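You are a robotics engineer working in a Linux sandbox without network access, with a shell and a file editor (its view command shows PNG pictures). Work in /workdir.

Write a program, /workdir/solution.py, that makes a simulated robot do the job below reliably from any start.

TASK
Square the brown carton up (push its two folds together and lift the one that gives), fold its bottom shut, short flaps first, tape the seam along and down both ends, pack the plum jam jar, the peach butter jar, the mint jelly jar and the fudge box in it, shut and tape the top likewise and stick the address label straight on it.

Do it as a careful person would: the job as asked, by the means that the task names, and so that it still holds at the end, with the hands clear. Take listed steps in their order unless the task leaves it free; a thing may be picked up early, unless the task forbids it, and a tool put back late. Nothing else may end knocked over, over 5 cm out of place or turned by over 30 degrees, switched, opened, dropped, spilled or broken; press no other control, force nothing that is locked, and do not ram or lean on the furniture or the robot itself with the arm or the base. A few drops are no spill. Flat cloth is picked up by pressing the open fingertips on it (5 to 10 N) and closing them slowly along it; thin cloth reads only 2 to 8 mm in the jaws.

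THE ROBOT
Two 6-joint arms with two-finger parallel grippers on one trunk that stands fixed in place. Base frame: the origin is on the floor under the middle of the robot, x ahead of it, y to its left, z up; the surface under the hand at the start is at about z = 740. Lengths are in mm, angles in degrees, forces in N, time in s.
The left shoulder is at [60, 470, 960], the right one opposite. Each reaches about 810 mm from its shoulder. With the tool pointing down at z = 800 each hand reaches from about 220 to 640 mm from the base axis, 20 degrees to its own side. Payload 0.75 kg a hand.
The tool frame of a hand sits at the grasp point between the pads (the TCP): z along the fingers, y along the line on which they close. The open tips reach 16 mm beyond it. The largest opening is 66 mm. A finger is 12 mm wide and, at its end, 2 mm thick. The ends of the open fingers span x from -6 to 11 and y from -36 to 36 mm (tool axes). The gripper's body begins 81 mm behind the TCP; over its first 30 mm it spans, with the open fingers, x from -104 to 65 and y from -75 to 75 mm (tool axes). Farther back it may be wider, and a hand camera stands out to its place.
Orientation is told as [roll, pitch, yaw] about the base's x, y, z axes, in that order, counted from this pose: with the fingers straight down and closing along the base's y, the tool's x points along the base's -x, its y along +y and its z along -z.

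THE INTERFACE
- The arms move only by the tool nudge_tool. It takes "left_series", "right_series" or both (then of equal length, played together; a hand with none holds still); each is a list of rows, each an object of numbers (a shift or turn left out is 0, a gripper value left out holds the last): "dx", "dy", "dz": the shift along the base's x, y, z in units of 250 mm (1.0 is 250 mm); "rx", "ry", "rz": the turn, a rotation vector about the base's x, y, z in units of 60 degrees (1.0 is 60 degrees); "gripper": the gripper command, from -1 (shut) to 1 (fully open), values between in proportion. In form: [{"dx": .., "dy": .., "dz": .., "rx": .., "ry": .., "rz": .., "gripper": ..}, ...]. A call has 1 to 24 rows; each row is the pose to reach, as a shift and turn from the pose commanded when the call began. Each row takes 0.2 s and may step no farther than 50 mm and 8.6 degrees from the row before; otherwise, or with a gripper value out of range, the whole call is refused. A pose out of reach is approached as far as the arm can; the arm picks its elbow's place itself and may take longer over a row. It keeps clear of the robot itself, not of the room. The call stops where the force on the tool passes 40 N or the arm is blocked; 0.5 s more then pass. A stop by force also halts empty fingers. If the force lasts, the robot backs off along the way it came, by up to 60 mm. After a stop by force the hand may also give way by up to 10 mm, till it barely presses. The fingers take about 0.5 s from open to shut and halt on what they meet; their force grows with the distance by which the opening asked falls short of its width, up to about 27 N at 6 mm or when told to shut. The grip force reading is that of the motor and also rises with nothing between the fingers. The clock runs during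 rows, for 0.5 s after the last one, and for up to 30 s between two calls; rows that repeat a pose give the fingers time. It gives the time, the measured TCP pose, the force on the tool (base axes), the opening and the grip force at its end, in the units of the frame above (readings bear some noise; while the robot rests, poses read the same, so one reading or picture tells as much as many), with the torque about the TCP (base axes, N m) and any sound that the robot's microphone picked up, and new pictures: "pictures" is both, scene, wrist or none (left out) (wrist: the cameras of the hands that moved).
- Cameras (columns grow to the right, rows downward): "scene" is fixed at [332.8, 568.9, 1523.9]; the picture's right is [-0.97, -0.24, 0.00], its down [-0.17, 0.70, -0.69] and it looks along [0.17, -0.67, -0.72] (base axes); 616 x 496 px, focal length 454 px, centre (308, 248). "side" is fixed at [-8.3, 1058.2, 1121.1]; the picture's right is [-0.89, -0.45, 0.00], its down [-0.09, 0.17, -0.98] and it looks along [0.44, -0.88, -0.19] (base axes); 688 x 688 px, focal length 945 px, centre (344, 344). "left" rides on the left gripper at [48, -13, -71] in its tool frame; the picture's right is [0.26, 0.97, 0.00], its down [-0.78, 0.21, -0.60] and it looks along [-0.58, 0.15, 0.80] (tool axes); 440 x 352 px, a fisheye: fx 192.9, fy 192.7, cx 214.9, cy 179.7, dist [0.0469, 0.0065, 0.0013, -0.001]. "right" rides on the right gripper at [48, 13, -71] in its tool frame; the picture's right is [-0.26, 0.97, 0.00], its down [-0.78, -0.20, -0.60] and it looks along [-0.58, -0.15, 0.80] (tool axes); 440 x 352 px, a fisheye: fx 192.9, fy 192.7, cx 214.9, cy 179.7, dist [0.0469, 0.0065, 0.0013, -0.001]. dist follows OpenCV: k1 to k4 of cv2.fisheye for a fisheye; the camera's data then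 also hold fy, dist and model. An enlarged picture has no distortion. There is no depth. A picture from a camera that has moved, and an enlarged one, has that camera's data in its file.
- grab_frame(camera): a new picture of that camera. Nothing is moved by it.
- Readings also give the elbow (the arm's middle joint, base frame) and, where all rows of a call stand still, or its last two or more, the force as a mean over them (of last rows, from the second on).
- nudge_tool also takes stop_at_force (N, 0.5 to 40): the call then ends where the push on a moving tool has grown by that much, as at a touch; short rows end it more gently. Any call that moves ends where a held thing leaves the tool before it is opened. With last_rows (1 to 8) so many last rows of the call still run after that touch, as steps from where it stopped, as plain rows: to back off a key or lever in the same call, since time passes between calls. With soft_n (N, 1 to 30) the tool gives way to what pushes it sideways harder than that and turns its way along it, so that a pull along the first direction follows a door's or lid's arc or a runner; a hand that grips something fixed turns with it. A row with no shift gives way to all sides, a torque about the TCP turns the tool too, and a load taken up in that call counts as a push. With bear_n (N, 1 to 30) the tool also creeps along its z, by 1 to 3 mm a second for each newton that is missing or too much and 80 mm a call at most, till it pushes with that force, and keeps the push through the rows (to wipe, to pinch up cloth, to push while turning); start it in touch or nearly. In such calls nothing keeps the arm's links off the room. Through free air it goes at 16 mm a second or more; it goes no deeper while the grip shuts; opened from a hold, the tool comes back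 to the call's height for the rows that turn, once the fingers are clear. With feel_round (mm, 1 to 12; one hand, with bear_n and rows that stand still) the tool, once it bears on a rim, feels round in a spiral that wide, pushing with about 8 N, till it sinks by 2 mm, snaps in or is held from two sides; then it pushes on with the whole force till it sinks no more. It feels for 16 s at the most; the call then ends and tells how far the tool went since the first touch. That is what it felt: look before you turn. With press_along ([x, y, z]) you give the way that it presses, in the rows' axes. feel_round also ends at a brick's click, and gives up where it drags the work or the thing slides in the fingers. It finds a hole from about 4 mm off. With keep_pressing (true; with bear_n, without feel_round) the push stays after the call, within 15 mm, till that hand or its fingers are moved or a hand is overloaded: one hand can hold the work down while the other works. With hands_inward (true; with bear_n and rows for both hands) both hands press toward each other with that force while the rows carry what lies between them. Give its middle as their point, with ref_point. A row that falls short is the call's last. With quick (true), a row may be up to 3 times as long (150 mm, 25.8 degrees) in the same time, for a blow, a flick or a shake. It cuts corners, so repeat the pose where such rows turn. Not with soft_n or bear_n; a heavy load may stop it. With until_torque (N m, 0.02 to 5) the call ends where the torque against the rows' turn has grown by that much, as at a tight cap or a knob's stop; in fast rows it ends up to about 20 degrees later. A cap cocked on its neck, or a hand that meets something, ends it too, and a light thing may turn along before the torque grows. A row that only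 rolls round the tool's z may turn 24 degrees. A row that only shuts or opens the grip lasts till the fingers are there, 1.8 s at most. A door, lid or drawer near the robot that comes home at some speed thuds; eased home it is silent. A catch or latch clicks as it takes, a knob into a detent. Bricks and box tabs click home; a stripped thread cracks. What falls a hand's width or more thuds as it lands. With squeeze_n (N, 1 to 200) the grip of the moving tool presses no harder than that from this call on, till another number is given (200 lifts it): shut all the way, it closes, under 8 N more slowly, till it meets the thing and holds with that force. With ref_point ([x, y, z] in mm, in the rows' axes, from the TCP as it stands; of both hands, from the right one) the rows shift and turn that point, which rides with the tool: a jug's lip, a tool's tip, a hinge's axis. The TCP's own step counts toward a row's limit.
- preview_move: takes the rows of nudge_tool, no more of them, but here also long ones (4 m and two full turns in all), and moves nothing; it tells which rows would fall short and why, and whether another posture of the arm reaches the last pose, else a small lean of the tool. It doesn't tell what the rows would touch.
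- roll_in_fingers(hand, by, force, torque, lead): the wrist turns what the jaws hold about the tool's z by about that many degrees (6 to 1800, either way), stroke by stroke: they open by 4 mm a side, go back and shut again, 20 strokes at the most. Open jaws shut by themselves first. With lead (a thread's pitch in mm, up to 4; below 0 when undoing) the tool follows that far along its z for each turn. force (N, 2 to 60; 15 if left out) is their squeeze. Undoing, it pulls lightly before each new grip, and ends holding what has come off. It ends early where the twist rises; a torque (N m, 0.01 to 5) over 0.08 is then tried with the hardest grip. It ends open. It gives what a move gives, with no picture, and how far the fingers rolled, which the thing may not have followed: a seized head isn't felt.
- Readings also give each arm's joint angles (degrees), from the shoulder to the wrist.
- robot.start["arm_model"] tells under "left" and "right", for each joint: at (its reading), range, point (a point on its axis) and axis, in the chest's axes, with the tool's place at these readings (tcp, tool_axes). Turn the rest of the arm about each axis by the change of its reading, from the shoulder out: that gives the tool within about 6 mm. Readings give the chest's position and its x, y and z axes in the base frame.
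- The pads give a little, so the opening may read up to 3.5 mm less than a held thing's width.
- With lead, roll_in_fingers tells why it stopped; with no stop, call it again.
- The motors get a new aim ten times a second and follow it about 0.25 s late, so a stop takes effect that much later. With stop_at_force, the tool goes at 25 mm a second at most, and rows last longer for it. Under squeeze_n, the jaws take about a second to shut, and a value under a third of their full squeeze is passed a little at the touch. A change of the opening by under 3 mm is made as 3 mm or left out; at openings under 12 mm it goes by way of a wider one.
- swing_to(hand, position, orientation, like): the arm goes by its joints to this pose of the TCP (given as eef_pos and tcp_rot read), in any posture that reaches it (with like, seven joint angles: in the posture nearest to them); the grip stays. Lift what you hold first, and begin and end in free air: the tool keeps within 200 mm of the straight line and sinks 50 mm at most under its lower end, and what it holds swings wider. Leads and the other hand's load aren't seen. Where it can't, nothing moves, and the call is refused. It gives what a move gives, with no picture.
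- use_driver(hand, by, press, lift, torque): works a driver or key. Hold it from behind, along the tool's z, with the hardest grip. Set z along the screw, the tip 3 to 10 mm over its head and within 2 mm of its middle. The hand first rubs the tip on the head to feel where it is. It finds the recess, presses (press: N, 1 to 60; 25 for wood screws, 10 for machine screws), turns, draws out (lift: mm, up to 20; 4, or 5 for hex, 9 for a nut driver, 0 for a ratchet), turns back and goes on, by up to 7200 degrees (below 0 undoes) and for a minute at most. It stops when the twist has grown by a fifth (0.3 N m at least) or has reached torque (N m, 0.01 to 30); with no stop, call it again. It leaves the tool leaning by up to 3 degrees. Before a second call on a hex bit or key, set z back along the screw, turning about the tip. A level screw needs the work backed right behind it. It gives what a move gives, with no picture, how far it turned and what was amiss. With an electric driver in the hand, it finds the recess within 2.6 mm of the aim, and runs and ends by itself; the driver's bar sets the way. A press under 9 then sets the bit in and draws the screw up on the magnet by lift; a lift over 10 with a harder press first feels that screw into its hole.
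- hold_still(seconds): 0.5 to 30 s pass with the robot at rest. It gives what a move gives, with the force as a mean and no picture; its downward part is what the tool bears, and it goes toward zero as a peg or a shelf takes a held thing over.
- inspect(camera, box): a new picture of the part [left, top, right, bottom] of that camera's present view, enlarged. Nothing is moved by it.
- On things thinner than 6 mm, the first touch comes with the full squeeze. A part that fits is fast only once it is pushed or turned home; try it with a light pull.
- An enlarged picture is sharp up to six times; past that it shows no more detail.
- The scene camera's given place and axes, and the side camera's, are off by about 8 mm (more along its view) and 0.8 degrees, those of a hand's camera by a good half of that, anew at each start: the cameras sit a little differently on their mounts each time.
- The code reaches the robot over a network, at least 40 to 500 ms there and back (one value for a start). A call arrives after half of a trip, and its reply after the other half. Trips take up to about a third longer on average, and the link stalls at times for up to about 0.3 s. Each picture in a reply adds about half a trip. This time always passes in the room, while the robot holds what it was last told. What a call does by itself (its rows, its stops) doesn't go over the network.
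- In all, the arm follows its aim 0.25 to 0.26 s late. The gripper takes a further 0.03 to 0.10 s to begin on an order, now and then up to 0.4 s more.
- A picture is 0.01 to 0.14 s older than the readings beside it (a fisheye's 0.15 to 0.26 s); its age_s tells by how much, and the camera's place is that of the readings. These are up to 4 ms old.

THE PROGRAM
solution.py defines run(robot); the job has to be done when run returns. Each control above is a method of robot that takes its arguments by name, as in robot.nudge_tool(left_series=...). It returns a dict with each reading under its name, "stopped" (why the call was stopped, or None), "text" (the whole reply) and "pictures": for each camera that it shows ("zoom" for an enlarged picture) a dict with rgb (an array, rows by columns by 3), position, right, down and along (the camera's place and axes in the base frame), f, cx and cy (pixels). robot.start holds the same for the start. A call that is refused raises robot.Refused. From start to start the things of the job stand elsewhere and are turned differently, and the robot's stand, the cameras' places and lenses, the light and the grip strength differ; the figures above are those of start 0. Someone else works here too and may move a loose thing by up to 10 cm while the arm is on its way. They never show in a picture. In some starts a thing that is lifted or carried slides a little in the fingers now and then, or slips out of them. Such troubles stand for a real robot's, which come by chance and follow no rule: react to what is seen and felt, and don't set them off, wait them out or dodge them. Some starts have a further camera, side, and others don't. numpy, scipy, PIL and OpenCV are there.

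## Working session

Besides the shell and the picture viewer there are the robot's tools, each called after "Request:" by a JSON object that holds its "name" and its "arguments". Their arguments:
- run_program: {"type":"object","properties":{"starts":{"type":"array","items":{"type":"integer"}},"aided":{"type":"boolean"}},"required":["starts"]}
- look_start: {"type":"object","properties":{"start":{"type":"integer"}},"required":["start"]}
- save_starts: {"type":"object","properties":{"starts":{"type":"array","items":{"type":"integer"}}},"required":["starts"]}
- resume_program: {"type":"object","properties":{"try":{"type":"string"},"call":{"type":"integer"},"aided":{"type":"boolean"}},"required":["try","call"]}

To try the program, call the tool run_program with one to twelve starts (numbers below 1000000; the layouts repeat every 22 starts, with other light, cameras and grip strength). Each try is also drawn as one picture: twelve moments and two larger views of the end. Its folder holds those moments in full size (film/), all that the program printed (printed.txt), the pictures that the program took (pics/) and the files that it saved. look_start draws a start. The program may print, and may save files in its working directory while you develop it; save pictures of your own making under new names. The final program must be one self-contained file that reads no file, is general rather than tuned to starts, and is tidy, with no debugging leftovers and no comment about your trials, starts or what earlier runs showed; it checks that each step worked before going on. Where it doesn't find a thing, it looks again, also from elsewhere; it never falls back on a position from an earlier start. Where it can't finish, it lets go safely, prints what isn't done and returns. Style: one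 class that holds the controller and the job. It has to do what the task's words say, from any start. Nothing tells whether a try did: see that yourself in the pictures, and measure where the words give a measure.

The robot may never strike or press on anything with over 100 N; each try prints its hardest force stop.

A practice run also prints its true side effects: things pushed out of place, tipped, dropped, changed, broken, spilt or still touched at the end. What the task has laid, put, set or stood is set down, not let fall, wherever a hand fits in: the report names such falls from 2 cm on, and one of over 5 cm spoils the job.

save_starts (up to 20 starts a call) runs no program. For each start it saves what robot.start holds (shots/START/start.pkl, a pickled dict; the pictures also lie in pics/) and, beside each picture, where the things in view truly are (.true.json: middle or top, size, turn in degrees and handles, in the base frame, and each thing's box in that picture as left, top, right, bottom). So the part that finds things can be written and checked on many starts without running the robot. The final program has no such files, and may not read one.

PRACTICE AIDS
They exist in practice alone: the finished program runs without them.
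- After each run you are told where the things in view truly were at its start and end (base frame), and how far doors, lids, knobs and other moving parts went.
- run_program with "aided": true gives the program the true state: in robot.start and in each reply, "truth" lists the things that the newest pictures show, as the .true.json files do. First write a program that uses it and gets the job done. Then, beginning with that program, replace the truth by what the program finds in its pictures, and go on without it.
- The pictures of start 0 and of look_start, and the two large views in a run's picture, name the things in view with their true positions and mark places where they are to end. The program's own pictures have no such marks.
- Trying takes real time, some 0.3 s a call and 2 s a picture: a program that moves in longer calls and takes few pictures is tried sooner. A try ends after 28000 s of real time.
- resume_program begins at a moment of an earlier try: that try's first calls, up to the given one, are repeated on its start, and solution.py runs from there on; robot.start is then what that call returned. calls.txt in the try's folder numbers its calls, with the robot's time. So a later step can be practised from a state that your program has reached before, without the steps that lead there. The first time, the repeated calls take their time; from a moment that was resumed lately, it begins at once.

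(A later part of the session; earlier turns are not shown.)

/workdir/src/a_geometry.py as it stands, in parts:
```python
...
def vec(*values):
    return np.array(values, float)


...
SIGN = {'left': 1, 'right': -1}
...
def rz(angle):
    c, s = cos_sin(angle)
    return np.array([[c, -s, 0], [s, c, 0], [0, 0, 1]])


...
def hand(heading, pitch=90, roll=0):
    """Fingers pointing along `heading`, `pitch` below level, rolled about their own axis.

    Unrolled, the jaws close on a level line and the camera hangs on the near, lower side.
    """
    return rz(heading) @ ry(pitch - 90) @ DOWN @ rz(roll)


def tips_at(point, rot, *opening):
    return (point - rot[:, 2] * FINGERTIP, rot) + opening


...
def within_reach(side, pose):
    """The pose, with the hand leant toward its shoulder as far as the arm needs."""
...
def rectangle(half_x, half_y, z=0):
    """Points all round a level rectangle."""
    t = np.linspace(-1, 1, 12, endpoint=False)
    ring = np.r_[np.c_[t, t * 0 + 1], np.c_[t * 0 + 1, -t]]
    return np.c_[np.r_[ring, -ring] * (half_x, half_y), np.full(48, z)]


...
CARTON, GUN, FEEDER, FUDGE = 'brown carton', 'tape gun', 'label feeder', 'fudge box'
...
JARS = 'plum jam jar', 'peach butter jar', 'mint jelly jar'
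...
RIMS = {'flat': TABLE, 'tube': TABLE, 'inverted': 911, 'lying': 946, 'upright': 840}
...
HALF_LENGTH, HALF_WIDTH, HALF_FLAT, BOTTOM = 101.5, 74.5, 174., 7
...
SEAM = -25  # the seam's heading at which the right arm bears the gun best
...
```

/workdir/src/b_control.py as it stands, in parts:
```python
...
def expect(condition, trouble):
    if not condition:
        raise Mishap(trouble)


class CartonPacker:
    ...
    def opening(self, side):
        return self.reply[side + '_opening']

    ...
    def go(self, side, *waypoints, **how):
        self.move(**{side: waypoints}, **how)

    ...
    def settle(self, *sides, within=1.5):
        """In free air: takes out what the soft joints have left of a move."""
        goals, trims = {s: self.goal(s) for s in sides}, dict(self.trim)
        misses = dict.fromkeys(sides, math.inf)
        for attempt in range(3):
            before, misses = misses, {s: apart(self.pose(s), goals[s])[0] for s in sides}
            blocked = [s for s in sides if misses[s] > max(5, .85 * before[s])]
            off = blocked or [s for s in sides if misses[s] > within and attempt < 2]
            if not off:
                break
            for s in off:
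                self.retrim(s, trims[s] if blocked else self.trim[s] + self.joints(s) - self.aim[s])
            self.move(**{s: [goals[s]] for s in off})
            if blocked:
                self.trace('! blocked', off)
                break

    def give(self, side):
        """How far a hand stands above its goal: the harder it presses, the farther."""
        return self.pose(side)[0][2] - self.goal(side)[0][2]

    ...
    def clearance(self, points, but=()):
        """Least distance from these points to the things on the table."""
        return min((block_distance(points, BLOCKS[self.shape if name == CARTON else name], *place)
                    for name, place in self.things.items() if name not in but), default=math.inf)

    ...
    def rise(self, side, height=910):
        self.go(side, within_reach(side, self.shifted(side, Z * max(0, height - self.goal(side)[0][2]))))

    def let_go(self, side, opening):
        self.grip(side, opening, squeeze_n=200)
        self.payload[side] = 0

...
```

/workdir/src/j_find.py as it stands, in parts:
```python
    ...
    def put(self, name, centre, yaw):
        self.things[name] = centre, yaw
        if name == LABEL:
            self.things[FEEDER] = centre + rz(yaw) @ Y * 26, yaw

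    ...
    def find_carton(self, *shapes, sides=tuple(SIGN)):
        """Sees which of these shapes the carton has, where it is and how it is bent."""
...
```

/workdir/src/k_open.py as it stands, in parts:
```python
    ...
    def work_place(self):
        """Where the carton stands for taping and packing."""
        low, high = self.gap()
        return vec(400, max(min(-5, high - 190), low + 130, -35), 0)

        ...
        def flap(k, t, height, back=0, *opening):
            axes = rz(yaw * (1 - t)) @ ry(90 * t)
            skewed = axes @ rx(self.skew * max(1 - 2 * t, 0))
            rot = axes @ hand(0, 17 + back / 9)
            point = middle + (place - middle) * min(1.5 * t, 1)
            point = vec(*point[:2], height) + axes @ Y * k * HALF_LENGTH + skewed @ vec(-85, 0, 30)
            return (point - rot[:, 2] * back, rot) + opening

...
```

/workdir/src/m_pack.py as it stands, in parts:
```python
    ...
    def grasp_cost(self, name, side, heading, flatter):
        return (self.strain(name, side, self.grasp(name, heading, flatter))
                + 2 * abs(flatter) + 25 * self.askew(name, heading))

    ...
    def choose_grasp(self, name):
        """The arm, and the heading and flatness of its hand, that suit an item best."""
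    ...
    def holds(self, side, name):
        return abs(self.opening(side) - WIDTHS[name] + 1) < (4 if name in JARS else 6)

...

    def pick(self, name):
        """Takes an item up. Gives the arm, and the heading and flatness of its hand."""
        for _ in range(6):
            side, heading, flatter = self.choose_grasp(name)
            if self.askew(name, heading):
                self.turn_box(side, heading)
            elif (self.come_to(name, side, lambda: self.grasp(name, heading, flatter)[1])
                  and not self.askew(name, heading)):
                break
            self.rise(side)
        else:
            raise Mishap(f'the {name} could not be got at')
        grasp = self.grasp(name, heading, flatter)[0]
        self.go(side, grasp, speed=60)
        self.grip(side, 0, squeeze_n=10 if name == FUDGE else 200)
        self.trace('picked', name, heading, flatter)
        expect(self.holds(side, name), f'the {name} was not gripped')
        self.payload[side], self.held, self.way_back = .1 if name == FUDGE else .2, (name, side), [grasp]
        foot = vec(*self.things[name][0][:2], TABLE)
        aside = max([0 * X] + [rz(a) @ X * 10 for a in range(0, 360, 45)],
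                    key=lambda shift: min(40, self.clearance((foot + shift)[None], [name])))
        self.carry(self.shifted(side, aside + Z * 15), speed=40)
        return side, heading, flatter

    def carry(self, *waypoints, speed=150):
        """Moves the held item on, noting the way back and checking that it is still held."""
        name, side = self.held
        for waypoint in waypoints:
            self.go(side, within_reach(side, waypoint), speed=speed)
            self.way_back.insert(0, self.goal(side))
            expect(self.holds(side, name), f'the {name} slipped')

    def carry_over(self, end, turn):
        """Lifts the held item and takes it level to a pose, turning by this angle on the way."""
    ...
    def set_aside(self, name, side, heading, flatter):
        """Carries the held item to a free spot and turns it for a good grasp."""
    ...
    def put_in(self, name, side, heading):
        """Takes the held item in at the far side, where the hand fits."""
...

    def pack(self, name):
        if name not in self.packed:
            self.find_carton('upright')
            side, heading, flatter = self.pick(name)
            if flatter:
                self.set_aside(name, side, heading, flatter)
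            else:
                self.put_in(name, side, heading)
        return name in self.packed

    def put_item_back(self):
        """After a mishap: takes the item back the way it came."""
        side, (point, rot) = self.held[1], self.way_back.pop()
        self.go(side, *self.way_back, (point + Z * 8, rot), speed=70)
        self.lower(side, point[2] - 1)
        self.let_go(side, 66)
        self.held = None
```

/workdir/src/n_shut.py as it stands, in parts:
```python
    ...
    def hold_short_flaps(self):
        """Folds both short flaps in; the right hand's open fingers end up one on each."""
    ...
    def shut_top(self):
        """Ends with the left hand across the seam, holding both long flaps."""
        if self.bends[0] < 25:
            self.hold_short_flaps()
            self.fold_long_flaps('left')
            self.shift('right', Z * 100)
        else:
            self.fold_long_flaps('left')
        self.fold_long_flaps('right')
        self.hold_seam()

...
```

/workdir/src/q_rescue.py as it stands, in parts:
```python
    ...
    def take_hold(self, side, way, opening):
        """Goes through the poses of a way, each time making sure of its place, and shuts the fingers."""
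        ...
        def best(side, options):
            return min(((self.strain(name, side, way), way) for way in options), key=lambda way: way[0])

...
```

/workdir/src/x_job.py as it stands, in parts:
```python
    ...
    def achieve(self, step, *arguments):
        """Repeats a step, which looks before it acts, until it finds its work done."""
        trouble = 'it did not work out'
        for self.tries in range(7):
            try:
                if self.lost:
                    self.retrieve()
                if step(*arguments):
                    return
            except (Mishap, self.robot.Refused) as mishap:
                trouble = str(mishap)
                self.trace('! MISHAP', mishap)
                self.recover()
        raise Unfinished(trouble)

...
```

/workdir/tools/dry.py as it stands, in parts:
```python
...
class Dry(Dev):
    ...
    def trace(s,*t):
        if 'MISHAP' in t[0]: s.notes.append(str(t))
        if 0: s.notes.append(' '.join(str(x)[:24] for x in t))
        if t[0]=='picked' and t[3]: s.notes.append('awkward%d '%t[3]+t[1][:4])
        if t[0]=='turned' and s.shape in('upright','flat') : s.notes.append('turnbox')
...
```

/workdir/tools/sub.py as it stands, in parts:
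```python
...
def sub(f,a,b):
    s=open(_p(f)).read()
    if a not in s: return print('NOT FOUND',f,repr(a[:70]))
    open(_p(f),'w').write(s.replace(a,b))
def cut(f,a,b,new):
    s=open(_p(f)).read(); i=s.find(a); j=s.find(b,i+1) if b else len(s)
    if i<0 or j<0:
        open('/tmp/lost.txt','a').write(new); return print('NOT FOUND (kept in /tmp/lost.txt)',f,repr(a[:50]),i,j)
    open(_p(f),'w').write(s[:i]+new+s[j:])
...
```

```bash
cd /workdir && cat src/o_tape.py; cat exp/dev.py; cat mk
```

```text
    # ------------------------------------------------------------------ taping

    def gun_lying(self, raised=0, up=0):
        """The hand on the gun's handle, with the gun lying (0) or stood up on its roller (1).

        While the table bears the roller, the gun's weight can't turn it in the fingers.
        """
        centre, yaw = self.things[GUN]
        end = ROLLER - Z * 29
        axes = rz(yaw - 25 * raised) @ ry(36 * raised**2) @ rx(90 * raised)
        rest = vec(*centre[:2], TABLE + 29 + 13 * math.hypot(*axes[:2, 2]) + up)
        point = rest + rz(yaw) @ (end - GUN_CENTRE) + axes @ (self.gun_grip[0] - end)
        return point, axes @ self.gun_grip[1]

    def grip_gun(self):
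        def handle(back=50):
            rot = self.gun_lying(.11)[1]
            return self.gun_lying()[0] - rot[:, 2] * back, rot

        self.gun_grip = GUN_GRIP
        for _ in range(4):
            if self.come_to(GUN, 'right', handle, flipped=True):
                self.go('right', handle(30) + (50,), handle(0), speed=60)
                self.grip('right', 0)
                if self.holds('right', GUN):
                    return
                self.leave_gun()
        raise Mishap('the tape gun could not be gripped')

    def leave_gun(self):
        self.let_go('right', 60)
        self.shift('right', -130 * self.goal('right')[1][:, 2])

    def widen_gap(self):
        """Slides the gun aside for the time being, where it leaves too little room to work in."""
        low, high = self.gap()
        centre, yaw = self.things[GUN]
        side = rectangle(154, 62, 20) @ rz(yaw).T + (*centre[:2], TABLE)
        shift = 0
        while (high - low + shift < 480
               and self.clearance(side - Y * (shift + 5), (CARTON, GUN)) > 18):
            shift += 5
        if shift > 25:
            self.grip_gun()
            self.shift('right', -Y * shift, speed=40)
            self.put(GUN, self.things[GUN][0] - Y * shift, self.things[GUN][1])
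            self.leave_gun()
            self.still_there(GUN, 'right')

    def take_gun(self):
        self.grip_gun()
        self.payload['right'], self.held, self.gun_place = .45, (GUN, 'right'), self.things[GUN]
        self.go('right', *[self.gun_lying(t) for t in np.linspace(.2, 1, 9)], turn=25)
        self.go('right', self.gun_lying(1, 30), self.gun_lying(1, self.things[CARTON][0][2] - 660))
        expect(self.holds('right', GUN), 'the tape gun slipped')

    def put_gun_back(self):
        if self.shape == 'upright':
            self.put(GUN, *self.gun_home)
        self.go('right', self.gun_lying(1, self.things[CARTON][0][2] - 660))
        self.measure_gun()
        self.go('right', self.gun_lying(1, 30))
        self.settle('right', within=3)
        self.go('right', self.gun_lying(1), speed=40)
        self.go('right', *[self.gun_lying(t) for t in np.linspace(.9, .11, 9)], turn=25)
        self.held = None
        self.leave_gun()

    def roller_at(self, x, z, pitch, twist=0):
        """The hand that puts the roller here over the seam; a twist of the wrist presses it on."""
        centre, yaw = self.things[CARTON]
        axes = rz(yaw) @ ry(pitch) @ rx(90)
        point = centre + rz(yaw) @ vec(x, 0, z) + axes @ (self.gun_grip[0] - ROLLER)
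        return point, rz(yaw) @ ry(pitch + twist) @ rx(90) @ self.gun_grip[1]

    def roll(self, *places, speed=30):
        self.go('right', *[self.roller_at(*place) for place in places], speed=speed, turn=15)
        self.tape_report(places[-1])

    def roller_push(self):
        """The level force at the roller, along the seam, that would explain the wrist's torque."""
        point, rot = self.pose('right')
        lever = rot @ self.gun_grip[1].T @ (ROLLER - self.gun_grip[0])
        return self.torque('right') @ rz(self.things[CARTON][1])[:, 1] / lever[2] * 1000

    def roll_on_wall(self, k, heights, pitch):
        """Rolls along the far (1) or near (-1) end wall, pressing hard enough for the tape to take."""
        free, twist, push = self.roller_push(), 20, 5.7 if k > 0 else 8
        self.roll((k * 116, heights[0], pitch), speed=50)
        for z in heights:
            self.roll((k * 110, z, pitch, k * twist))
            while k * (self.roller_push() - free) < push and twist < 32:
                twist += 4
                self.roll((k * 110, z, pitch, k * twist))
        return k * twist

    def press_on_top(self, x, z, pitch):
        """Rolls to a place on the seam; gives the height to aim at for the right pressure."""
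        self.roll((x, z, pitch), speed=40)
        return np.clip(z + self.give('right') - 22, -22, 0)

    def laid(self):
        """The stretches of tape that were heard to come off the roll since it last parted."""
        return ' '.join(self.sounds).split('snap')[-1].count('rip')

    def start_strip(self):
        """Lays the tape up the far end and round onto the top. Gives the height to go on at."""
        self.roll((160, 100, 50), (155, 80, 68), (150, 55, 84), speed=100)
        self.measure_gun()
        self.roll((145, -45, 84), speed=80)
        self.settle('right', within=3)
        self.sounds = []
        self.roll_on_wall(1, (-45, -32, -20, -6), 84)
        far = self.laid()
        self.roll((116, -6, 84))
        self.measure_gun()
        self.roll((116, 26, 86))
        self.settle('right', within=6)
        if far >= 2:
            self.roll((92, 24, 88))
            z = self.press_on_top(84, 4, 88)
            z = self.press_on_top(76, z, 88)
            z = self.press_on_top(55, z, 88)
            if self.laid() > far:
                return z
            self.roll((55, 55, 86))
        self.roll((150, 55, 84), (160, 100, 50), speed=80)
        raise Mishap('the tape would not take')

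    def tape_seam(self):
        """One strip up the far end, along the seam and down the near end. True if it ran unbroken."""
        z = self.start_strip()
        self.trace('! begun', self.laid())
        self.go('left', self.shifted('left', Z * 55), self.at(-20, 50, 40, HOLDING),
                self.at(-20, 50, -26, HOLDING), speed=60)
        self.trace('hold')
        self.sounds = []
        z = self.press_on_top(-20, z, 86)
        z = self.press_on_top(-75, z, 84)
        self.roll((-100, z, 82), (-128, z + 5, 78))
        top = self.laid()
        self.roll((-132, -14, 40))
        self.measure_gun()
        self.roll((-132, -14, 40))
        self.settle('right', within=3)
        twist = self.roll_on_wall(-1, (-14, -32, -52), 40)
        whole = ' '.join(self.sounds).split('snap')[0].count('rip')
        for pitch in (47, 54, 60, 66):
            self.roll((-110, -52, pitch, twist))
            if self.sounds[-1:] == ['snap']:
                break
        self.roll((-125, -52, 48), (-150, -50, 48), (-150, 50, 48), speed=60)
        self.go('left', self.shifted('left', Z * 70), self.shifted('left', vec(30, 100, 100)))
        self.roll((0, 120, 45), speed=100)
        self.trace('! taped', top, whole)
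        return top >= 3 and whole >= top + 2

    def seal(self, shape, shut):
        """Shuts the upper end of the carton and tapes it."""
        centre, yaw = self.find_carton(shape)
        taped = self.locate(TAPES[shape], self.views, centre, (6, 12), [yaw])[0] > .55
        self.trace('! tape', round(self.locate(TAPES[shape], self.views, centre, (6, 12), [yaw])[0], 2))
        if taped and self.taped == shape:
            return True
        if taped:
            self.bends = np.full(4, 90)
        shut()
        self.take_gun()
        self.taped = shape if self.tape_seam() else None
        self.put_gun_back()
        return False

import pickle, base64, json, time, zlib, traceback
np.set_printoptions(precision=1, suppress=True, linewidth=170)
V=vec; K=tuple(SIGN.items()); TN={GUN:'red tape gun'}
class Tap:
    def __init__(s,r,b): s.r,s.b=r,b
    def __getattr__(s,n):
        f=getattr(s.r,n)
        if n in('start','Refused'): return f
        def g(**k):
            o=f(**k)
            if o.get('pictures'): s.b.note(o)
            return o
        return g
def log(*a):
    with open('log.txt','a') as f: print(' '.join(' '.join(map(str,a)).split()),file=f)
class Dev(CartonPacker):
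    SPY=()
    SKIP=('robot','reply','truth','fresh','views','saved')
    def __init__(self, robot):
        if 'left_eef_pos' not in robot.start: robot.start.update(robot.hold_still(seconds=.5))
        self.truth={}; self.fresh={}; self.saved=[]; self.step=''
        super().__init__(Tap(robot,self)); self.note(robot.start)
        if ST: self.__dict__.update(pickle.loads(zlib.decompress(base64.b64decode(ST)))); self.seen_at=None
    def state(self, tag):
        d={k:v for k,v in self.__dict__.items() if k not in self.SKIP}
        with open('state.txt','a') as f: f.write(json.dumps([tag,self.reply['time'],base64.b64encode(zlib.compress(pickle.dumps(d))).decode()])+'\n')
    def note(self, r):
        t=r.get('truth') or []
        if isinstance(t,dict): t=t['things']
        self.fresh={x['name']:x for x in t}; self.truth.update(self.fresh)
    def look(self,side):
        v=super().look(side); self.saved.append(dict(v,truth=dict(self.fresh),step=self.step,time=self.reply['time'],things=dict(self.things),by=traceback.extract_stack()[-2].name)); return v
    def plan_rows(self, paths, speed, turn):
        for s in paths:
            m=max(reach(s,*w[:2]) for w in paths[s])
            if m>604: log('  ! far',s,round(m))
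        rows=super().plan_rows(paths,speed,turn)
        for s in paths:
            q=min((r[s][0] for r in rows),key=joint_room)
            if joint_room(q)<1: log('  ! limit',s,q)
            if min(abs(r[s][0][4]) for r in rows)<8: log('  ! singular',s)
        return rows
    def extra(self):
        x=[l[:110] for l in self.reply['text'].split('\n') if l and not l.startswith(('left_','right_','time','chest')) and 'joints allow' not in l and 'stops so far' not in l and not (l.startswith('heard') and self.payload['right']>.4 and 'thud' not in l)]
        if x: log('  !',[f.name+':%d'%f.lineno for f in traceback.extract_stack() if f.name not in('go','move','both','shift','grip','extra','swing','swing_joints','run_steps','call','carry','lower','rise','let_go','roll')][-1],x)
    def call(self,*a,**k):
        super().call(*a,**k); self.extra()
    def trace(self, *tag):
        if self.SPY and self.step in self.SPY and not str(tag[0]).startswith(('!','room','floor','dragged')):
            self.zoom('scene',V(*self.things[CARTON][0][:2],830),260); t=self.fresh
            if CARTON in t: c,a=carton_truth(t,self.shape,self.things[CARTON][1]); tag+=('C',c[:2].round(),a,'t%g'%t[CARTON]['tilt'])
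            if self.step=='open': tag+=tuple('w%.0f'%(180-x['now'] if 'back' in n else x['now']) for n,x in t.items() if n.endswith('wall'))[:1]
        if str(tag[0]).startswith('! '): return log(*tag)
        log(*tag,*['| %s e%s F%s o%.0f'%(s[0],np.round(self.pose(s)[0]-self.goal(s)[0]).astype(int),np.round(self.force(s)).astype(int),self.opening(s)) for s in SIGN])
    def snap(self, cam): return self.robot.grab_frame(camera=cam)
    def zoom(self, cam, p, half):
        c=self.cams.get(cam)
        if not c: return
        d=np.asarray(p,float)-c['position']; z=d@c['along']
        u=c['cx']+c['f']*(d@c['right'])/z; v=c['cy']+c['f']*(d@c['down'])/z; h=c['f']*half/z; H,W=2*c['cy'],2*c['cx']; hw=h*W/H
        return self.robot.inspect(camera=cam,box=[int(max(0,u-hw)),int(max(0,v-h)),int(min(W,u+hw)),int(min(H,v+h))])
    def angles(self,t): return ' '.join('%s=%g'%(''.join(w[0] for w in n.split()[2:]),x['now']) for n,x in sorted(t.items()) if 'now' in x)
    def tape_report(b,l):
        W=rz(b.things[CARTON][1]); log(np.round(l).astype(int),'p%.1f'%b.roller_push(),'e',np.round(W.T@(b.pose('right')[0]-b.goal('right')[0])).astype(int),'F%.0f'%b.force('right')[2],''.join(s[0] for s in b.sounds))
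    gauge=V(0,0,0)
    def own(b,c): return rz(b.gauge[2])@V(*c)+(*b.gauge[:2],0)
    def find_all(b,views):
        ok=super().find_all(views); t=b.truth; ns=[n for n in ITEMS+(LABEL,) if n in t]
        if len(ns)>2:
            b.gauge=least_squares(lambda x:np.ravel([(rz(x[2])@V(*t[n]['centre'])-b.things[n][0])[:2]+x[:2] for n in ns]),V(0,0,0),loss='cauchy',f_scale=2).x
            log('gauge',b.gauge,*[n[:4]+str(np.round(b.things[n][0]-b.own(t[TN.get(n,n)]['centre']))[:2].astype(int)) for n in ITEMS+(LABEL,GUN) if TN.get(n,n) in t])
        return ok
    def calibrate(b,views):
        n=super().calibrate(views); log('inliers',n,b.errors['left'][:6],b.errors['right'][:6]); return n
    def still_there(b,n,side):
        ok=super().still_there(n,side); t=b.fresh.get(TN.get(n,n)); b.saved[-1]['name']=n
        if t: log('   err',(b.things[n][0]-b.own(t['centre']))[:2],'' if n in JARS else '%.0f'%wrap(b.things[n][1]-t['yaw']-b.gauge[2],180))
        return ok
    def find_carton(b,*shapes,**k):
        n=len(b.saved); t={}
        try: return super().find_carton(*shapes,**k)
        finally:
            for v in b.saved[n:]: t.update(v['truth']); v['shape']=b.shape; v['shapes']=shapes; v['all']=t; v['fit']=b.things[CARTON],b.bends
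            if CARTON in t:
                sh,x=truth_of(b,b.saved[-1]); c=V(*x[:2],RIMS[sh]); a=x[2]
                log('   err',(rz(-a)@(b.things[CARTON][0]-c))[:2],'%.1f'%(b.things[CARTON][1]-a),'true',x[3:].round(),*[m[:4]+str(np.round(rz(-a)@(b.own(t[m]['centre'])-c)).astype(int))+str(t[m]['tilt'] or '') for m in ITEMS+(LABEL,) if m in t and np.linalg.norm(V(*t[m]['centre'])-c)<130])
    TAGS='survey lane open stand short bottom tip1 tip2 plum peach mint fudge top label'.split()
    def run_steps(self,first=None,last=None):
        if not ST: self.cams={c:{k:v for k,v in p.items() if k!='rgb'} for c,p in self.robot.start['pictures'].items() if c in('scene','side')}
        st=list(zip(self.TAGS,self.steps())); names=self.TAGS
        try:
            for n,f in st[names.index(first or names[0]):names.index(last or names[-1])+1]:
                self.step=n; log('==',n,round(self.reply['time'])); self.achieve(*f[1:]); self.state(n)
            print('through',n,round(self.reply['time'])); log('== THROUGH',round(self.reply['time']))
        except Exception as e:
            print('FAILED in',self.step,repr(e)[:120]); log('FAILED',repr(e)[:150],[f.name+':%d'%f.lineno for f in traceback.extract_tb(e.__traceback__)][1:7]); self.snap('scene'); self.snap('left'); self.snap('right')
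        finally:
            for i in range(0,len(self.saved),60): pickle.dump(dict(views=self.saved[i:i+60],errors=self.errors,tint=self.table_tint,gauge=self.gauge),open('views%s.pkl'%(i//60 or ''),'wb'))
    FAR=False
    def seal(b,shape,shut):
        ok=super().seal(shape,shut)
        if ok and b.FAR: b.far_look()
        return ok
    def far_look(b):
        c,yaw=b.things[CARTON]; rot=hand(yaw+135,50); eye=c+rz(yaw)@V(101,0,-30)-hand(yaw+135,41)[:,2]*290
        with contextlib.suppress(Mishap):
            b.swing('right',within_reach('right',(eye-rot@V(48,0,-71),rot))); b.look('right')
    def recover(self):
        self.snap('scene'); super().recover()
def truth_of(b,v):
    t=v['all']; sh=v['shape']; (c0,a0),_=v['fit']
    if CARTON not in t: return None
    c,a=carton_truth(t,sh,a0); c=Dev.own(b,c); a+=b.gauge[2]
    w=[x['now'] if 'back' not in n else 180-x['now'] for n,x in t.items() if n.endswith('wall')]
    if sh=='tube': return sh,V(*c[:2],a,90-w[0] if w else np.nan)
    if sh in('flat','lying'): return sh,V(*c[:2],a)
    f=rz(-a)@(Dev.own(b,t[CARTON]['centre'])-c); skew=0
    if w:
        skew=(90-w[0])*(-1 if sh=='upright' else 1); c=c-rz(a)@X*f[1]*math.sin(math.radians(skew))
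    bends=np.full(4,np.nan)
    for n,x in t.items():
        if n.endswith('bottom flap' if sh=='inverted' else 'top flap'):
            p=rz(-a)@(Dev.own(b,x['centre'])-c)
            bends[(0 if p[1]>0 else 1) if 'front' in n or 'back' in n else (2 if p[0]<0 else 3)]=x['now']
    return sh,np.r_[c[:2],a,skew,bends]
def carton_truth(t,shape,near):
    f=t[CARTON]; c=V(*f['centre']); a=f['yaw']+90
    if shape=='flat': return V(*c[:2],TABLE)+rz(a)@V(0,-72,0),wrap(a)
    if shape=='tube': return V(*c[:2],TABLE),wrap(a)
    if shape=='lying':
        w=[V(*x['centre']) for n,x in t.items() if n in(CARTON,CARTON+' back wall')]
        if len(w)==2: a=bearing((w[0]-w[1])[:2])+90; a=near+wrap(a-near,180); c=(w[0]+w[1])/2
        else: a=near; c=c+rz(a)@Y*74.5*np.sign((V(400,0,0)-c)@rz(a)@Y)
        c=c+rz(a)@X*36; return V(*c[:2],946),a
    up=shape=='upright'; c=c+rz(a)@X*(-74.5 if up else 74.5)
    return V(*c[:2],840 if up else 911),near+wrap(a-90-near,180)
RG=rz(180)@DOWN
def gun_truth(t,G0):
    t=t.get('red tape gun')
    if not t or 'handles' not in t: return None
    H=V(*t['handles'][0]); d=V(*t['centre'])-H
    def f(x):
        G=Rotation.from_rotvec(x).as_matrix()@G0
        return np.r_[G@V(94.3,17.2,0)-d,(math.degrees(math.acos(G[2,2]))-t['tilt'])*1.5,x*.5]
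    r=least_squares(f,V(.01,.01,.01)); return H,Rotation.from_rotvec(r.x).as_matrix()@G0
def chk(tag,s,poses,kg=0,n=6):
    ps=[poses[0][:2]]+[blend(a,b,(i+1)/n) for a,b in zip(poses,poses[1:]) for i in range(n)]; o=[]
    for q in inverse(s,*ps[0]):
        qs=[q]
        for p in ps[1:]: qs.append(min((x+360*np.round((qs[-1]-x)/360) for x in inverse(s,*p)),key=lambda x:np.abs(x-qs[-1]).sum()))
        o.append('room %d bend %d'%(min(map(joint_room,qs)),min(abs(q[4]) for q in qs)))
    print(tag,s,'reach %d load %.1f'%(max(reach(s,*p) for p in ps),max(shoulder_load(inverse(s,*p)[0],kg) for p in ps)),'| A',o[0],'| B',o[1])
#!/bin/bash
# usage: ./mk CLASS [first [last [run start tag]]]   builds a dev solution.py; prints the call number to resume from
cd /workdir; cat src/[a-y]_*.py > solution.py
python3 - "$@" >> solution.py <<'P'
import json,sys,glob
a=sys.argv[1:]+['']*6; st=None
if a[3]:
    d='/workdir/runs/%03d_start%s'%(int(a[3]),a[4])
    tag,t,st=[x for x in map(json.loads,open(d+'/state.txt')) if str(x[0])==a[5]][-1]
    n=[l.split()[0] for l in open(d+'/calls.txt') if l.split()[0].isdigit() and float(l.split()[1])<=t+.051][-1]
    print('resume',d,n,file=sys.stderr)
print('\nST=',repr(st)); print(open('/workdir/exp/dev.py').read())
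print(open(a[0]).read() if a[0].endswith('.py') else 'def run(robot): %s(robot).run_steps(%r,%r)'%tuple(a[:3]))
P
python3 -c "import ast;ast.parse(open('/workdir/solution.py').read())"
```

```bash
cd /workdir && grep -c "" runs/128_start233/log.txt; grep -n "would not take" -B16 runs/128_start233/log.txt | cut -c1-130 | head -90; echo; grep -h "blocked" -B1 -A1 runs/12[5-8]_*/log.txt runs/10[5-7]_*/log.txt | cut -c1-150 | head -50
```

```text
361
67-! seen tape gun 0.57 [-1.7 0. 0. ] 0.0
68-err [-0.6 -2.5] 0
69-[150 55 84] p-0.4 e [ 0 0 -9] F-4
70-! grip [45.9 -0.9 -1.8] [-0.3 -7.1 -1.5] 0.83
71-[145 -45 84] p-0.5 e [ 2 0 -6] F-2
72-[116 -45 84] p-0.4 e [ 0 -2 0] F-6
73-[110 -45 84 20] p4.7 e [ 7 -4 3] F-6
74-[110 -45 84 24] p5.2 e [ 8 -5 4] F-6
75-[110 -32 84 24] p4.8 e [ 8 -5 -2] F-9
76-[110 -32 84 28] p6.1 e [ 9 -6 -1] F-6
77-[110 -20 84 28] p5.6 e [10 -6 -3] F-8
78-[110 -6 84 28] p5.9 e [10 -6 -3] F-8
79-[116 -6 84] p-0.8 e [ 1 -3 3] F-3
80-! grip [31.9 0.7 -1.1] [-0.2 -1.1 -1.2] 0.74
81-[116 26 86] p-0.3 e [-2 -1 -1] F-7
82-[160 100 50] p-1.4 e [-1 1 -1] F-4
83:! MISHAP the tape would not take
--
94-err [ 0.1 -1.4] 0
95-[150 55 84] p-0.8 e [ 1 1 -9] F-4
96-! grip [48.8 -0.3 -1.7] [ 0.6 -2.9 0. ] 0.8
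97-[145 -45 84] p-0.1 e [ 2 0 -7] F-1
98-! blocked ['right']
99-[116 -45 84] p-0.5 e [ 1 1 -11] F-6
100-[110 -45 84 20] p4.4 e [12 -3 -9] F-7
101-[110 -45 84 24] p5.4 e [14 -4 -9] F-7
102-[110 -32 84 24] p4.9 e [ 11 -3 -14] F-9
103-[110 -20 84 24] p4.3 e [ 12 -3 -15] F-8 r
104-[110 -20 84 28] p6.7 e [ 13 -3 -12] F-7 r
105-[110 -6 84 28] p6.2 e [ 12 -3 -14] F-8 r
106-[116 -6 84] p-0.7 e [ 2 -1 -9] F-3 r
107-! grip [38.6 0.2 -0.4] [-0.1 -3.7 -0.3] 0.7
108-[116 26 86] p-0.6 e [ 2 2 -12] F-7 r
109-[160 100 50] p-1.5 e [ 0 -1 2] F-3 rs
110:! MISHAP the tape would not take
--
130-[116 -45 84] p-0.4 e [0 0 3] F-6
131-[110 -45 84 20] p4.6 e [ 8 -2 5] F-6 r
132-[110 -45 84 24] p4.9 e [10 -3 5] F-6 r
133-[110 -45 84 28] p6.1 e [10 -4 7] F-6 r
134-[110 -32 84 28] p5.7 e [11 -4 -2] F-8 r
135-[110 -20 84 28] p5.9 e [10 -4 0] F-8 r
136-[110 -6 84 28] p5.8 e [11 -4 -1] F-8 rr
137-[116 -6 84] p-1.0 e [ 3 -1 3] F-5 rr
138-! grip [33.1 0.7 -1.6] [-0.2 -2.3 -1. ] 0.72
139-[116 26 86] p-0.3 e [-1 0 0] F-6 rr
140-[92 24 88] p-0.3 e [1 1 1] F-4 rr
141-[84 4 88] p-0.4 e [0 0 8] F0 rr
142-[ 76 -10 88] p-0.8 e [ 3 -1 19] F7 rr
143-[ 55 -12 88] p-0.5 e [ 1 -2 22] F2 rr
144-[55 55 86] p-0.6 e [-1 0 0] F-7 rrsr
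145-[160 100 50] p-1.5 e [0 1 1] F-3 rrsrs
146:! MISHAP the tape would not take
--
283-[116 -45 84] p-0.3 e [ 0 1 -11] F-7
284-[110 -45 84 20] p4.6 e [11 -3 -7] F-8 r
285-[110 -45 84 24] p5.0 e [10 -3 -7] F-7 r
286-[110 -32 84 24] p4.9 e [ 8 -3 -9] F-9 rsr
287-[110 -20 84 24] p4.6 e [ 8 -3 -11] F-8 rsrr
288-[110 -20 84 28] p6.7 e [10 -4 -7] F-7 rsrr
289-[110 -6 84 28] p5.8 e [ 10 -4 -11] F-8 rsrr
290-[116 -6 84] p-0.8 e [ 0 0 -6] F-3 rsrr
291-! grip [33.3 0.7 -1.6] [-0.1 -2.6 -1.3] 0.7
292-[116 26 86] p-0.7 e [ 0 0 -11] F-7 rsrr
293-[92 24 88] p-0.3 e [0 0 2] F-6 rsrr
294-[84 4 88] p-0.4 e [ 3 -1 11] F0 rsrr
295-[76 -7 88] p-0.5 e [ 4 -1 18] F4 rsrr
296-[ 55 -11 88] p-0.6 e [ 3 -1 22] F0 rsrr
297-[55 55 86] p-0.5 e [ 0 0 -1] F-7 rsrr
298-[160 100 50] p-1.6 e [1 0 3] F-5 rsrrs
299:! MISHAP the tape would not take

[145 -45 84] p-0.4 e [ 1 0 -6] F-2
! blocked ['right']
[116 -45 84] p-0.5 e [ 1 1 -13] F-7
--
picked mint jelly jar -30.0 0 | l e[-2 1 1] F[ 2 -2 1] o66 | r e[ 1 -1 -1] F[-4 0 2] o51
! blocked ['right']
in | l e[-2 1 2] F[ 1 -1 -1] o66 | r e[ 0 -2 -5] F[-1 0 -1] o51
--
picked fudge box -55.5 0 | l e[0 0 0] F[1 0 0] o66 | r e[2 1 0] F[-3 -1 3] o44
! blocked ['right']
in | l e[-1 1 1] F[ 1 -1 0] o66 | r e[-1 0 -2] F[1 1 1] o44
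--
picked peach butter jar -15.0 0 | l e[ 0 -1 -1] F[-4 1 1] o51 | r e[-1 0 -2] F[0 0 0] o66
! blocked ['left']
in | l e[-2 -2 -2] F[ 1 -2 -1] o51 | r e[-1 0 -2] F[-1 0 1] o66
--
[145 -45 84] p-0.8 e [ 0 1 -8] F-2
! blocked ['right']
[116 -45 84] p-0.5 e [ 0 2 -13] F-6
--
picked peach butter jar -15.0 0 | l e[-2 -1 -2] F[-6 2 2] o51 | r e[2 0 1] F[0 0 0] o66
! blocked ['left']
in | l e[ 0 1 -4] F[ 0 -1 0] o51 | r e[2 0 0] F[ 0 -1 0] o66
--
err [4.7 0.8]
! blocked ['right']
picked mint jelly jar 0.0 0 | l e[-2 1 0] F[ 1 -2 0] o66 | r e[0 0 1] F[-10 0 1] o51
--
[145 -45 84] p-0.4 e [ 1 0 -4] F-3
! blocked ['right']
[116 -45 84] p-0.6 e [ 0 1 -9] F-6
--
err [-0.3 0. ]
! blocked ['right']
picked plum jam jar 30.0 0 | l e[-1 -1 6] F[ 1 -2 0] o66 | r e[1 0 1] F[-8 -4 2] o51
--
[145 -45 84] p-0.6 e [-1 1 -7] F-2 rrrrrrrrs
! blocked ['right']
[116 -45 84] p-0.1 e [ -1 0 -12] F-8
--
err [0.1 0.8] 0
! blocked ['right']
turned 23.0 | l e[0 0 1] F[ 0 -1 0] o66 | r e[ 2 0 -1] F[-5 -2 1] o45
--
[145 -45 84] p-0.5 e [ 0 2 -6] F-2 rrrrrrrs
! blocked ['right']
[116 -45 84] p-0.6 e [ 2 -1 -12] F-6
--
err [ 1.3 -0.2]
! come_to:1426 ['the right forearm leant on something, up to 27 N', 'stopped (right hand): the arm was blocked; the commanded pose is now the measured
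```

```bash
cd /workdir && for d in runs/125_* runs/128_* runs/107_* ; do awk '/^== plum/{f=1} f&&/carton upright/{print FILENAME, $0; exit}' $d/log.txt | cut -c6-100; done; cat tools/sub.py
```

```text
125_start221/log.txt ! carton upright [406.6 -8.9 -24.2 -0.3] [ 4. -4. 1. 2.] 0.86
125_start222/log.txt ! carton upright [406.5 -5.8 -22.2 0.6] [2. 0. 1. 1.] 0.88
125_start223/log.txt ! carton upright [406.6 -6.9 -22.3 -0.2] [ 3. -3. 3. 2.] 0.82
125_start224/log.txt ! carton upright [405.2 -2.9 -23.4 -0.5] [ 4. -3. 0. -1.] 0.86
125_start225/log.txt ! carton upright [406.5 34.9 -22.4 -0.5] [ 3. -3. 0. 1.] 0.87
125_start226/log.txt ! carton upright [405.5 -5.1 -22.4 -1.1] [ 5. -3. -1. 3.] 0.86
125_start227/log.txt ! carton upright [406.7 -4.7 -22.6 -1.3] [ 3. -4. 1. 4.] 0.84
125_start228/log.txt ! carton upright [412.1 -4. -23. -0.3] [ 3. -3. 2. 3.] 0.82
125_start229/log.txt ! carton upright [404.1 -4.6 -22.3 -0.3] [ 2. 1. -2. 2.] 0.86
125_start230/log.txt ! carton upright [406.5 -4.4 -23.5 -0.1] [ 4. -3. 0. 3.] 0.81
125_start231/log.txt ! carton upright [404.9 -6.9 -23.4 -1.4] [ 4. -4. 0. 3.] 0.86
128_start232/log.txt ! carton upright [409.4 -5.5 -22.5 -0.4] [2. 0. 2. 4.] 0.85
128_start233/log.txt ! carton upright [405.2 -3.4 -22.2 -0.6] [ 3. -4. -1. 2.] 0.85
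128_start234/log.txt ! carton upright [405.5 -26.3 -23.2 -0.7] [ 5. -4. -2. 3.] 0.82
128_start235/log.txt ! carton upright [409.8 -26.5 -20.6 0.5] [ 5. 2. -3. 5.] 0.83
128_start236/log.txt ! carton upright [406.1 -3.5 -23. -0.6] [ 4. -3. 1. 2.] 0.83
128_start237/log.txt ! carton upright [406.6 -5.9 -22.6 -0.3] [ 5. -3. -0. 3.] 0.84
128_start238/log.txt ! carton upright [413.8 -38.1 -24.6 -0.1] [ 4. -4. -2. 2.] 0.82
128_start239/log.txt ! carton upright [401.7 -7.7 -22.9 -0.3] [ 3. -0. -1. 1.] 0.85
128_start240/log.txt ! carton upright [409.5 -11.9 -24.3 -0.1] [2. 7. 0. 3.] 0.87
128_start241/log.txt ! carton upright [407.5 -5.4 -22.3 -0.7] [ 4. -5. -0. 4.] 0.83
107_start204/log.txt ! carton upright [404.1 -4.1 -22.3 -1.2] [ 4. -3. 1. 2.] 0.87
107_start212/log.txt ! carton upright [405.7 -29.9 -24.4 -2. ] [ 4. -3. 1. 2.] 0.88
107_start213/log.txt ! carton upright [410.7 -27. -23.5 0. ] [ 4. -3. -1. 5.] 0.81
107_start214/log.txt ! carton upright [399.4 -4. -23.3 -1.1] [ 2. -0. -0. 1.] 0.86
107_start216/log.txt ! carton upright [403.5 -38.6 -21.8 -0.5] [ 4. 1. -1. 2.] 0.81
107_start217/log.txt ! carton upright [412.3 -15.1 -22.3 -0.3] [ 2. -3. 2. 1.] 0.87
107_start218/log.txt ! carton upright [407.8 -4.7 -22.8 -0. ] [2. 9. 1. 6.] 0.87
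def _p(f): return '/workdir/'+(f if '/' in f else 'src/'+f)
def sub(f,a,b):
    s=open(_p(f)).read()
    if a not in s: return print('NOT FOUND',f,repr(a[:70]))
    open(_p(f),'w').write(s.replace(a,b))
def cut(f,a,b,new):
    s=open(_p(f)).read(); i=s.find(a); j=s.find(b,i+1) if b else len(s)
    if i<0 or j<0:
        open('/tmp/lost.txt','a').write(new); return print('NOT FOUND (kept in /tmp/lost.txt)',f,repr(a[:50]),i,j)
    open(_p(f),'w').write(s[:i]+new+s[j:])
def add(f,new): open(_p(f),'a').write(new)
```

```bash
cd /workdir && cp -r src old/src_run128 && cat > /tmp/e.py <<'E'
exec(open('/workdir/tools/sub.py').read())
sub('m_pack.py','''    def pick(self, name):
        """Takes an item up. Gives the arm, and the heading and flatness of its hand."""
        for _ in range(6):
''','''    def displaced(self):
        """How far the open carton stands from its work place; a degree counts as 2 mm."""
        centre, yaw = self.things[CARTON]
        return math.hypot(*(centre - self.work_place())[:2], 2 * (yaw - SEAM))

    def slide_carton(self, place):
        """Draws the open carton to a place by the middle of a long flap."""
        def pinch(place, up=0):
            centre, yaw = place
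            return tips_at(centre + rz(yaw) @ vec(0, SIGN[side] * HALF_WIDTH, 45 + up), hand(yaw, 65))

        start = self.things[CARTON]
        side = 'left' if place[0][1] > start[0][1] else 'right'
        self.take_hold(side, [pinch(start, up) for up in (100, 45, 0)], 50)
        expect(.8 < self.opening(side) < 8, 'the long flap was not gripped')
        self.go(side, within_reach(side, pinch(place)), speed=40, turn=15)
        self.trace('slid', place[0])
        self.let_go(side, 50)
        self.rise(side, 980)
        seen = self.find_carton('upright')
        for name in self.packed:
            self.put(name, seen[0] + rz(seen[1] - start[1]) @ (self.things[name][0] - start[0]), 0)

    def place_carton(self, name=None):
        """Keeps the open carton at its work place, or beside it while it bars the way to an item."""
        def cost(place):
            self.things[CARTON] = place
            outline = rectangle(103, 76, -70) @ rz(place[1]).T + place[0]
            return (self.displaced() / 2 + 5 * max(0, 10 - self.clearance(outline, [CARTON, *self.packed]))
                    + (self.grasp_cost(name, *self.choose_grasp(name)) if name else 0))

        for _ in range(3):
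            now = self.things[CARTON]
            bound = cost(now) - 25
            places = [(self.work_place() + (0, y, RIMS['upright']), SEAM) for y in range(-90, 91, 30)]
            least, place = min(((cost(place), place) for place in places), key=lambda best: best[0])
            self.things[CARTON] = now
            self.trace('! place', round(bound + 25), round(least), place[0])
            if least > bound:
                return
            self.slide_carton(place)

    def pick(self, name):
        """Takes an item up. Gives the arm, and the heading and flatness of its hand."""
        for _ in range(6):
            if self.shape == 'upright':
                self.place_carton(name)
''')
cut('m_pack.py','    def pack(self, name):','    def put_item_back','''    def pack(self, name):
        centre, yaw = self.find_carton('upright')
        if name not in self.packed:
            side, heading, flatter = self.pick(name)
            if flatter or self.displaced() > 55:
                self.set_aside(name, side, heading, flatter)
            else:
                self.put_in(name, side, heading)
        elif name in JARS and abs((self.things[name][0] - centre) @ rz(yaw)[:, 0]) < 48:
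            self.lost = name
            del self.packed[name]
        else:
            return True
        return False

''')
sub('n_shut.py','''        if self.bends[0] < 25:
            self.hold_short_flaps()''','''        if self.bends[0] < 25:
            self.place_carton()
            self.hold_short_flaps()''')
sub('b_control.py','''        for attempt in range(3):
            before, misses''','''        for attempt in range(3):
            expect(max(map(self.give, sides)) < 16, 'a hand came down on something')
            before, misses''')
sub('m_pack.py','''            expect(self.holds(side, name), f'the {name} slipped')
''','''            expect(self.holds(side, name), f'the {name} slipped')
            expect(self.give(side) < 13, f'the {name} came down on something')
''')
sub('x_job.py','range(7)','range(10)')
E
python3 /tmp/e.py; grep -n "self.tries" src/*.py; grep -h "^in |\|^down |" runs/12[5-8]_*/log.txt runs/10[5-7]_*/log.txt | python3 -c "
import sys,re,collections
c=collections.Counter()
for l in sys.stdin:
    es=re.findall(r'e\[([^\]]*)\] F\[[^\]]*\] o(\d+)',l)
    for e,o in es:
        if 38<int(o)<56: c[(l[:2],int(e.split()[2]))]+=1
print(sorted(c.items()))"; ./mk Dev plum label 128 238 tip2
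```

```text
src/b_control.py:26:        self.tries, self.packed, self.way_back = 0, {}, []
src/k_open.py:239:        self.call(self.robot.hold_still, seconds=min(8 + 10 * self.tries, 30))
src/k_open.py:246:        if min(self.bends[2:]) > 89 - 3 * self.tries:
src/n_shut.py:100:        placed = max(math.dist(centre[:2], self.work_place()[:2]) / 3, abs(yaw - SEAM)) < 11 + 2 * self.tries
src/n_shut.py:104:        if self.tries and max(self.bends[:2]) < 25:
src/x_job.py:26:        for self.tries in range(10):
[(('do', -5), 3), (('do', -4), 1), (('do', -3), 5), (('do', -2), 5), (('do', -1), 14), (('do', 0), 19), (('do', 1), 15), (('do', 2), 10), (('do', 3), 10), (('do', 4), 20), (('do', 5), 10), (('do', 6), 6), (('do', 7), 9), (('do', 8), 10), (('do', 9), 5), (('do', 10), 3), (('do', 11), 3), (('do', 12), 5), (('do', 13), 5), (('do', 15), 1), (('do', 16), 2), (('do', 23), 1), (('do', 25), 1), (('do', 59), 1), (('in', -5), 2), (('in', -4), 2), (('in', -3), 9), (('in', -2), 10), (('in', -1), 14), (('in', 0), 15), (('in', 1), 7), (('in', 2), 4), (('in', 3), 11), (('in', 4), 12), (('in', 5), 7), (('in', 6), 3), (('in', 7), 1), (('in', 11), 1), (('in', 12), 1), (('in', 13), 1), (('in', 14), 3), (('in', 16), 1)]resume /workdir/runs/128_start238 313
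```

```bash
cd /workdir && grep "^in |\|^down |" runs/12[5-8]_*/log.txt runs/10[5-7]_*/log.txt | python3 -c "
import sys,re,collections
for l in sys.stdin:
    es=re.findall(r'e\[([^\]]*)\] F\[[^\]]*\] o(\d+)',l)
    for e,o in es:
        if 38<int(o)<56 and int(e.split()[2])>(10 if ':in' in l else 12): print(l[5:].strip())
"
```

```text
125_start227/log.txt:down | l e[-2 1 3] F[ 2 -1 0] o66 | r e[ 8 2 25] F[-2 -8 19] o48
125_start228/log.txt:down | l e[ 2 0 13] F[ 1 4 11] o50 | r e[-2 -1 8] F[ 0 2 -1] o66
127_start223/log.txt:down | l e[0 0 0] F[0 0 0] o66 | r e[12 -4 59] F[-6 0 1] o44
127_start231/log.txt:down | l e[ 2 0 -1] F[0 0 0] o66 | r e[-7 -1 16] F[-8 0 1] o44
128_start233/log.txt:down | l e[-2 1 3] F[ 0 -1 0] o66 | r e[ 2 1 13] F[-2 -5 10] o49
128_start235/log.txt:down | l e[ 0 -2 13] F[ 0 -1 5] o51 | r e[ 0 0 -1] F[ 0 -1 0] o66
128_start236/log.txt:down | l e[ 4 0 15] F[-1 8 14] o50 | r e[ 0 1 -4] F[ 0 -1 0] o66
128_start238/log.txt:down | l e[-2 0 8] F[ 1 -1 0] o66 | r e[-4 10 23] F[-7 -2 14] o51
128_start238/log.txt:in | l e[0 0 2] F[ 0 -1 -1] o66 | r e[ 3 4 14] F[-2 -1 9] o44
128_start238/log.txt:in | l e[ 1 -4 -1] F[0 1 0] o66 | r e[ 2 4 14] F[ 0 -1 9] o44
128_start238/log.txt:in | l e[ 0 -2 -5] F[0 1 0] o66 | r e[ 2 0 11] F[-2 -2 8] o44
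128_start238/log.txt:in | l e[ 0 -2 -6] F[-1 2 0] o66 | r e[ 4 3 14] F[-2 -3 10] o44
128_start238/log.txt:in | l e[ 1 -1 -6] F[0 0 0] o66 | r e[ 2 0 12] F[-7 -6 10] o44
128_start238/log.txt:in | l e[ 0 -2 -6] F[-1 0 -1] o66 | r e[ 4 3 16] F[-2 -1 8] o44
128_start238/log.txt:in | l e[ 0 -3 -6] F[-1 0 0] o66 | r e[ 1 2 13] F[-9 -4 6] o44
128_start239/log.txt:down | l e[-1 1 2] F[0 0 0] o66 | r e[ 3 0 13] F[-2 -1 7] o44
128_start241/log.txt:down | l e[ 1 -3 13] F[ 0 2 10] o49 | r e[ 0 0 -1] F[0 1 1] o66
107_start213/log.txt:down | l e[-2 3 0] F[ 2 -2 0] o66 | r e[ 4 -1 16] F[-5 -2 18] o49
```

Request:
{"name": "resume_program", "arguments": {"try": "128_start238", "call": 313, "aided": true}}

```text
start 238: the program ran to its end; ended at 1207 s after 339 calls; force stops 0; side effects: none; picture: runs/129_start238/film.png
truly, at the start (base frame, mm): brown carton middle [369.0, -97.0, 742.0], turned -62.0 degrees; plum jam jar middle [616.0, -104.0, 773.0], turned -114.0 degrees; brown carton inside top [332.0, -117.0, 816.0], turned -62.0 degrees; peach butter jar middle [512.0, 355.0, 773.0], turned 9.0 degrees; mint jelly jar middle [433.0, -595.0, 773.0], turned 84.0 degrees; fudge box middle [649.0, -278.0, 760.0], turned 35.0 degrees; address label middle [453.0, 209.0, 815.0], turned -119.0 degrees; brown carton back bottom flap middle [363.0, -265.0, 751.0], turned to 0.0 degrees (shut 90.0, open 0.0); brown carton back wall middle [438.0, -225.0, 751.0], turned to 178.0 degrees (shut 90.0, open 0.0); red tape gun middle [439.0, -413.0, 769.0], turned 6.0 degrees; label feeder middle [476.0, 196.0, 777.0], turned -119.0 degrees; brown carton left top flap middle [428.0, -35.0, 748.0], turned to 0.0 degrees (shut 90.0, open 0.0); brown carton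 back top flap middle [513.0, -185.0, 751.0], turned to 0.0 degrees (shut 90.0, open 0.0); brown carton left wall middle [356.0, -73.0, 748.0], turned to 2.0 degrees (shut 90.0, open 0.0); brown carton front bottom flap middle [294.0, -137.0, 742.0], turned to 0.0 degrees (shut 90.0, open 0.0); brown carton left bottom flap middle [285.0, -111.0, 748.0], turned to 0.0 degrees (shut 90.0, open 0.0)
truly, at the end (base frame, mm): brown carton middle [381.0, -96.0, 790.0], turned 157.0 degrees; plum jam jar middle [366.0, 38.0, 780.0], turned -15.0 degrees; brown carton inside top [410.0, -28.0, 748.0], turned 157.0 degrees; peach butter jar middle [341.0, -44.0, 780.0], turned -101.0 degrees; mint jelly jar middle [489.0, -20.0, 780.0], turned 78.0 degrees; fudge box middle [421.0, -4.0, 763.0], turned 66.0 degrees; address label middle [419.0, -5.0, 840.0], turned -113.0 degrees; brown carton front top flap middle [396.0, -62.0, 838.0], turned to 90.1 degrees (shut 90.0, open 0.0); brown carton right top flap middle [350.0, -1.0, 834.0], turned to 89.8 degrees (shut 90.0, open 0.0); brown carton back top flap middle [423.0, 8.0, 838.0], turned to 90.0 degrees (shut 90.0, open 0.0); brown carton left top flap middle [469.0, -53.0, 834.0], turned to 89.8 degrees (shut 90.0, open 0.0); brown carton right wall middle [316.0, 13.0, 790.0], turned to 88.9 degrees (shut 90.0, open 0.0); brown carton back wall middle [437.0, 42.0, 790.0], turned to 91.1 degrees (shut 90.0, open 0.0); label feeder middle [473.0, 213.0, 777.0], turned -131.0 degrees; brown carton left wall middle [503.0, -67.0, 790.0], turned to 88.9 degrees (shut 90.0, open 0.0); brown carton front bottom flap middle [396.0, -62.0, 742.0], turned to 90.0 degrees (shut 90.0, open 0.0)
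truly, parts that move: brown carton back bottom flap turns from 90 (shut) to 0 (open) degrees: 0 at the start, -0.2 to 90.8 on the way, 90 at the end; brown carton back wall turns from 90 (shut) to 0 (open) degrees: 178 at the start, 45 to 178 on the way, 91.1 at the end; brown carton left top flap turns from 90 (shut) to 0 (open) degrees: 0 at the start, 0 to 94.6 on the way, 89.8 at the end; brown carton back top flap turns from 90 (shut) to 0 (open) degrees: 0 at the start, -2.6 to 90.6 on the way, 90 at the end; brown carton left wall turns from 90 (shut) to 0 (open) degrees: 2 at the start, 2 to 135 on the way, 88.9 at the end; brown carton front bottom flap turns from 90 (shut) to 0 (open) degrees: 0 at the start, 0 to 91.2 on the way, 90 at the end; brown carton left bottom flap turns from 90 (shut) to 0 (open) degrees: 0 at the start, 0 to 166.1 on the way, 89.7 at the end; brown carton front top flap turns from 90 (shut) to 0 (open) degrees: 0 at the start, -0.6 to 90.4 on the way, 90.1 at the end
through label 1207
```

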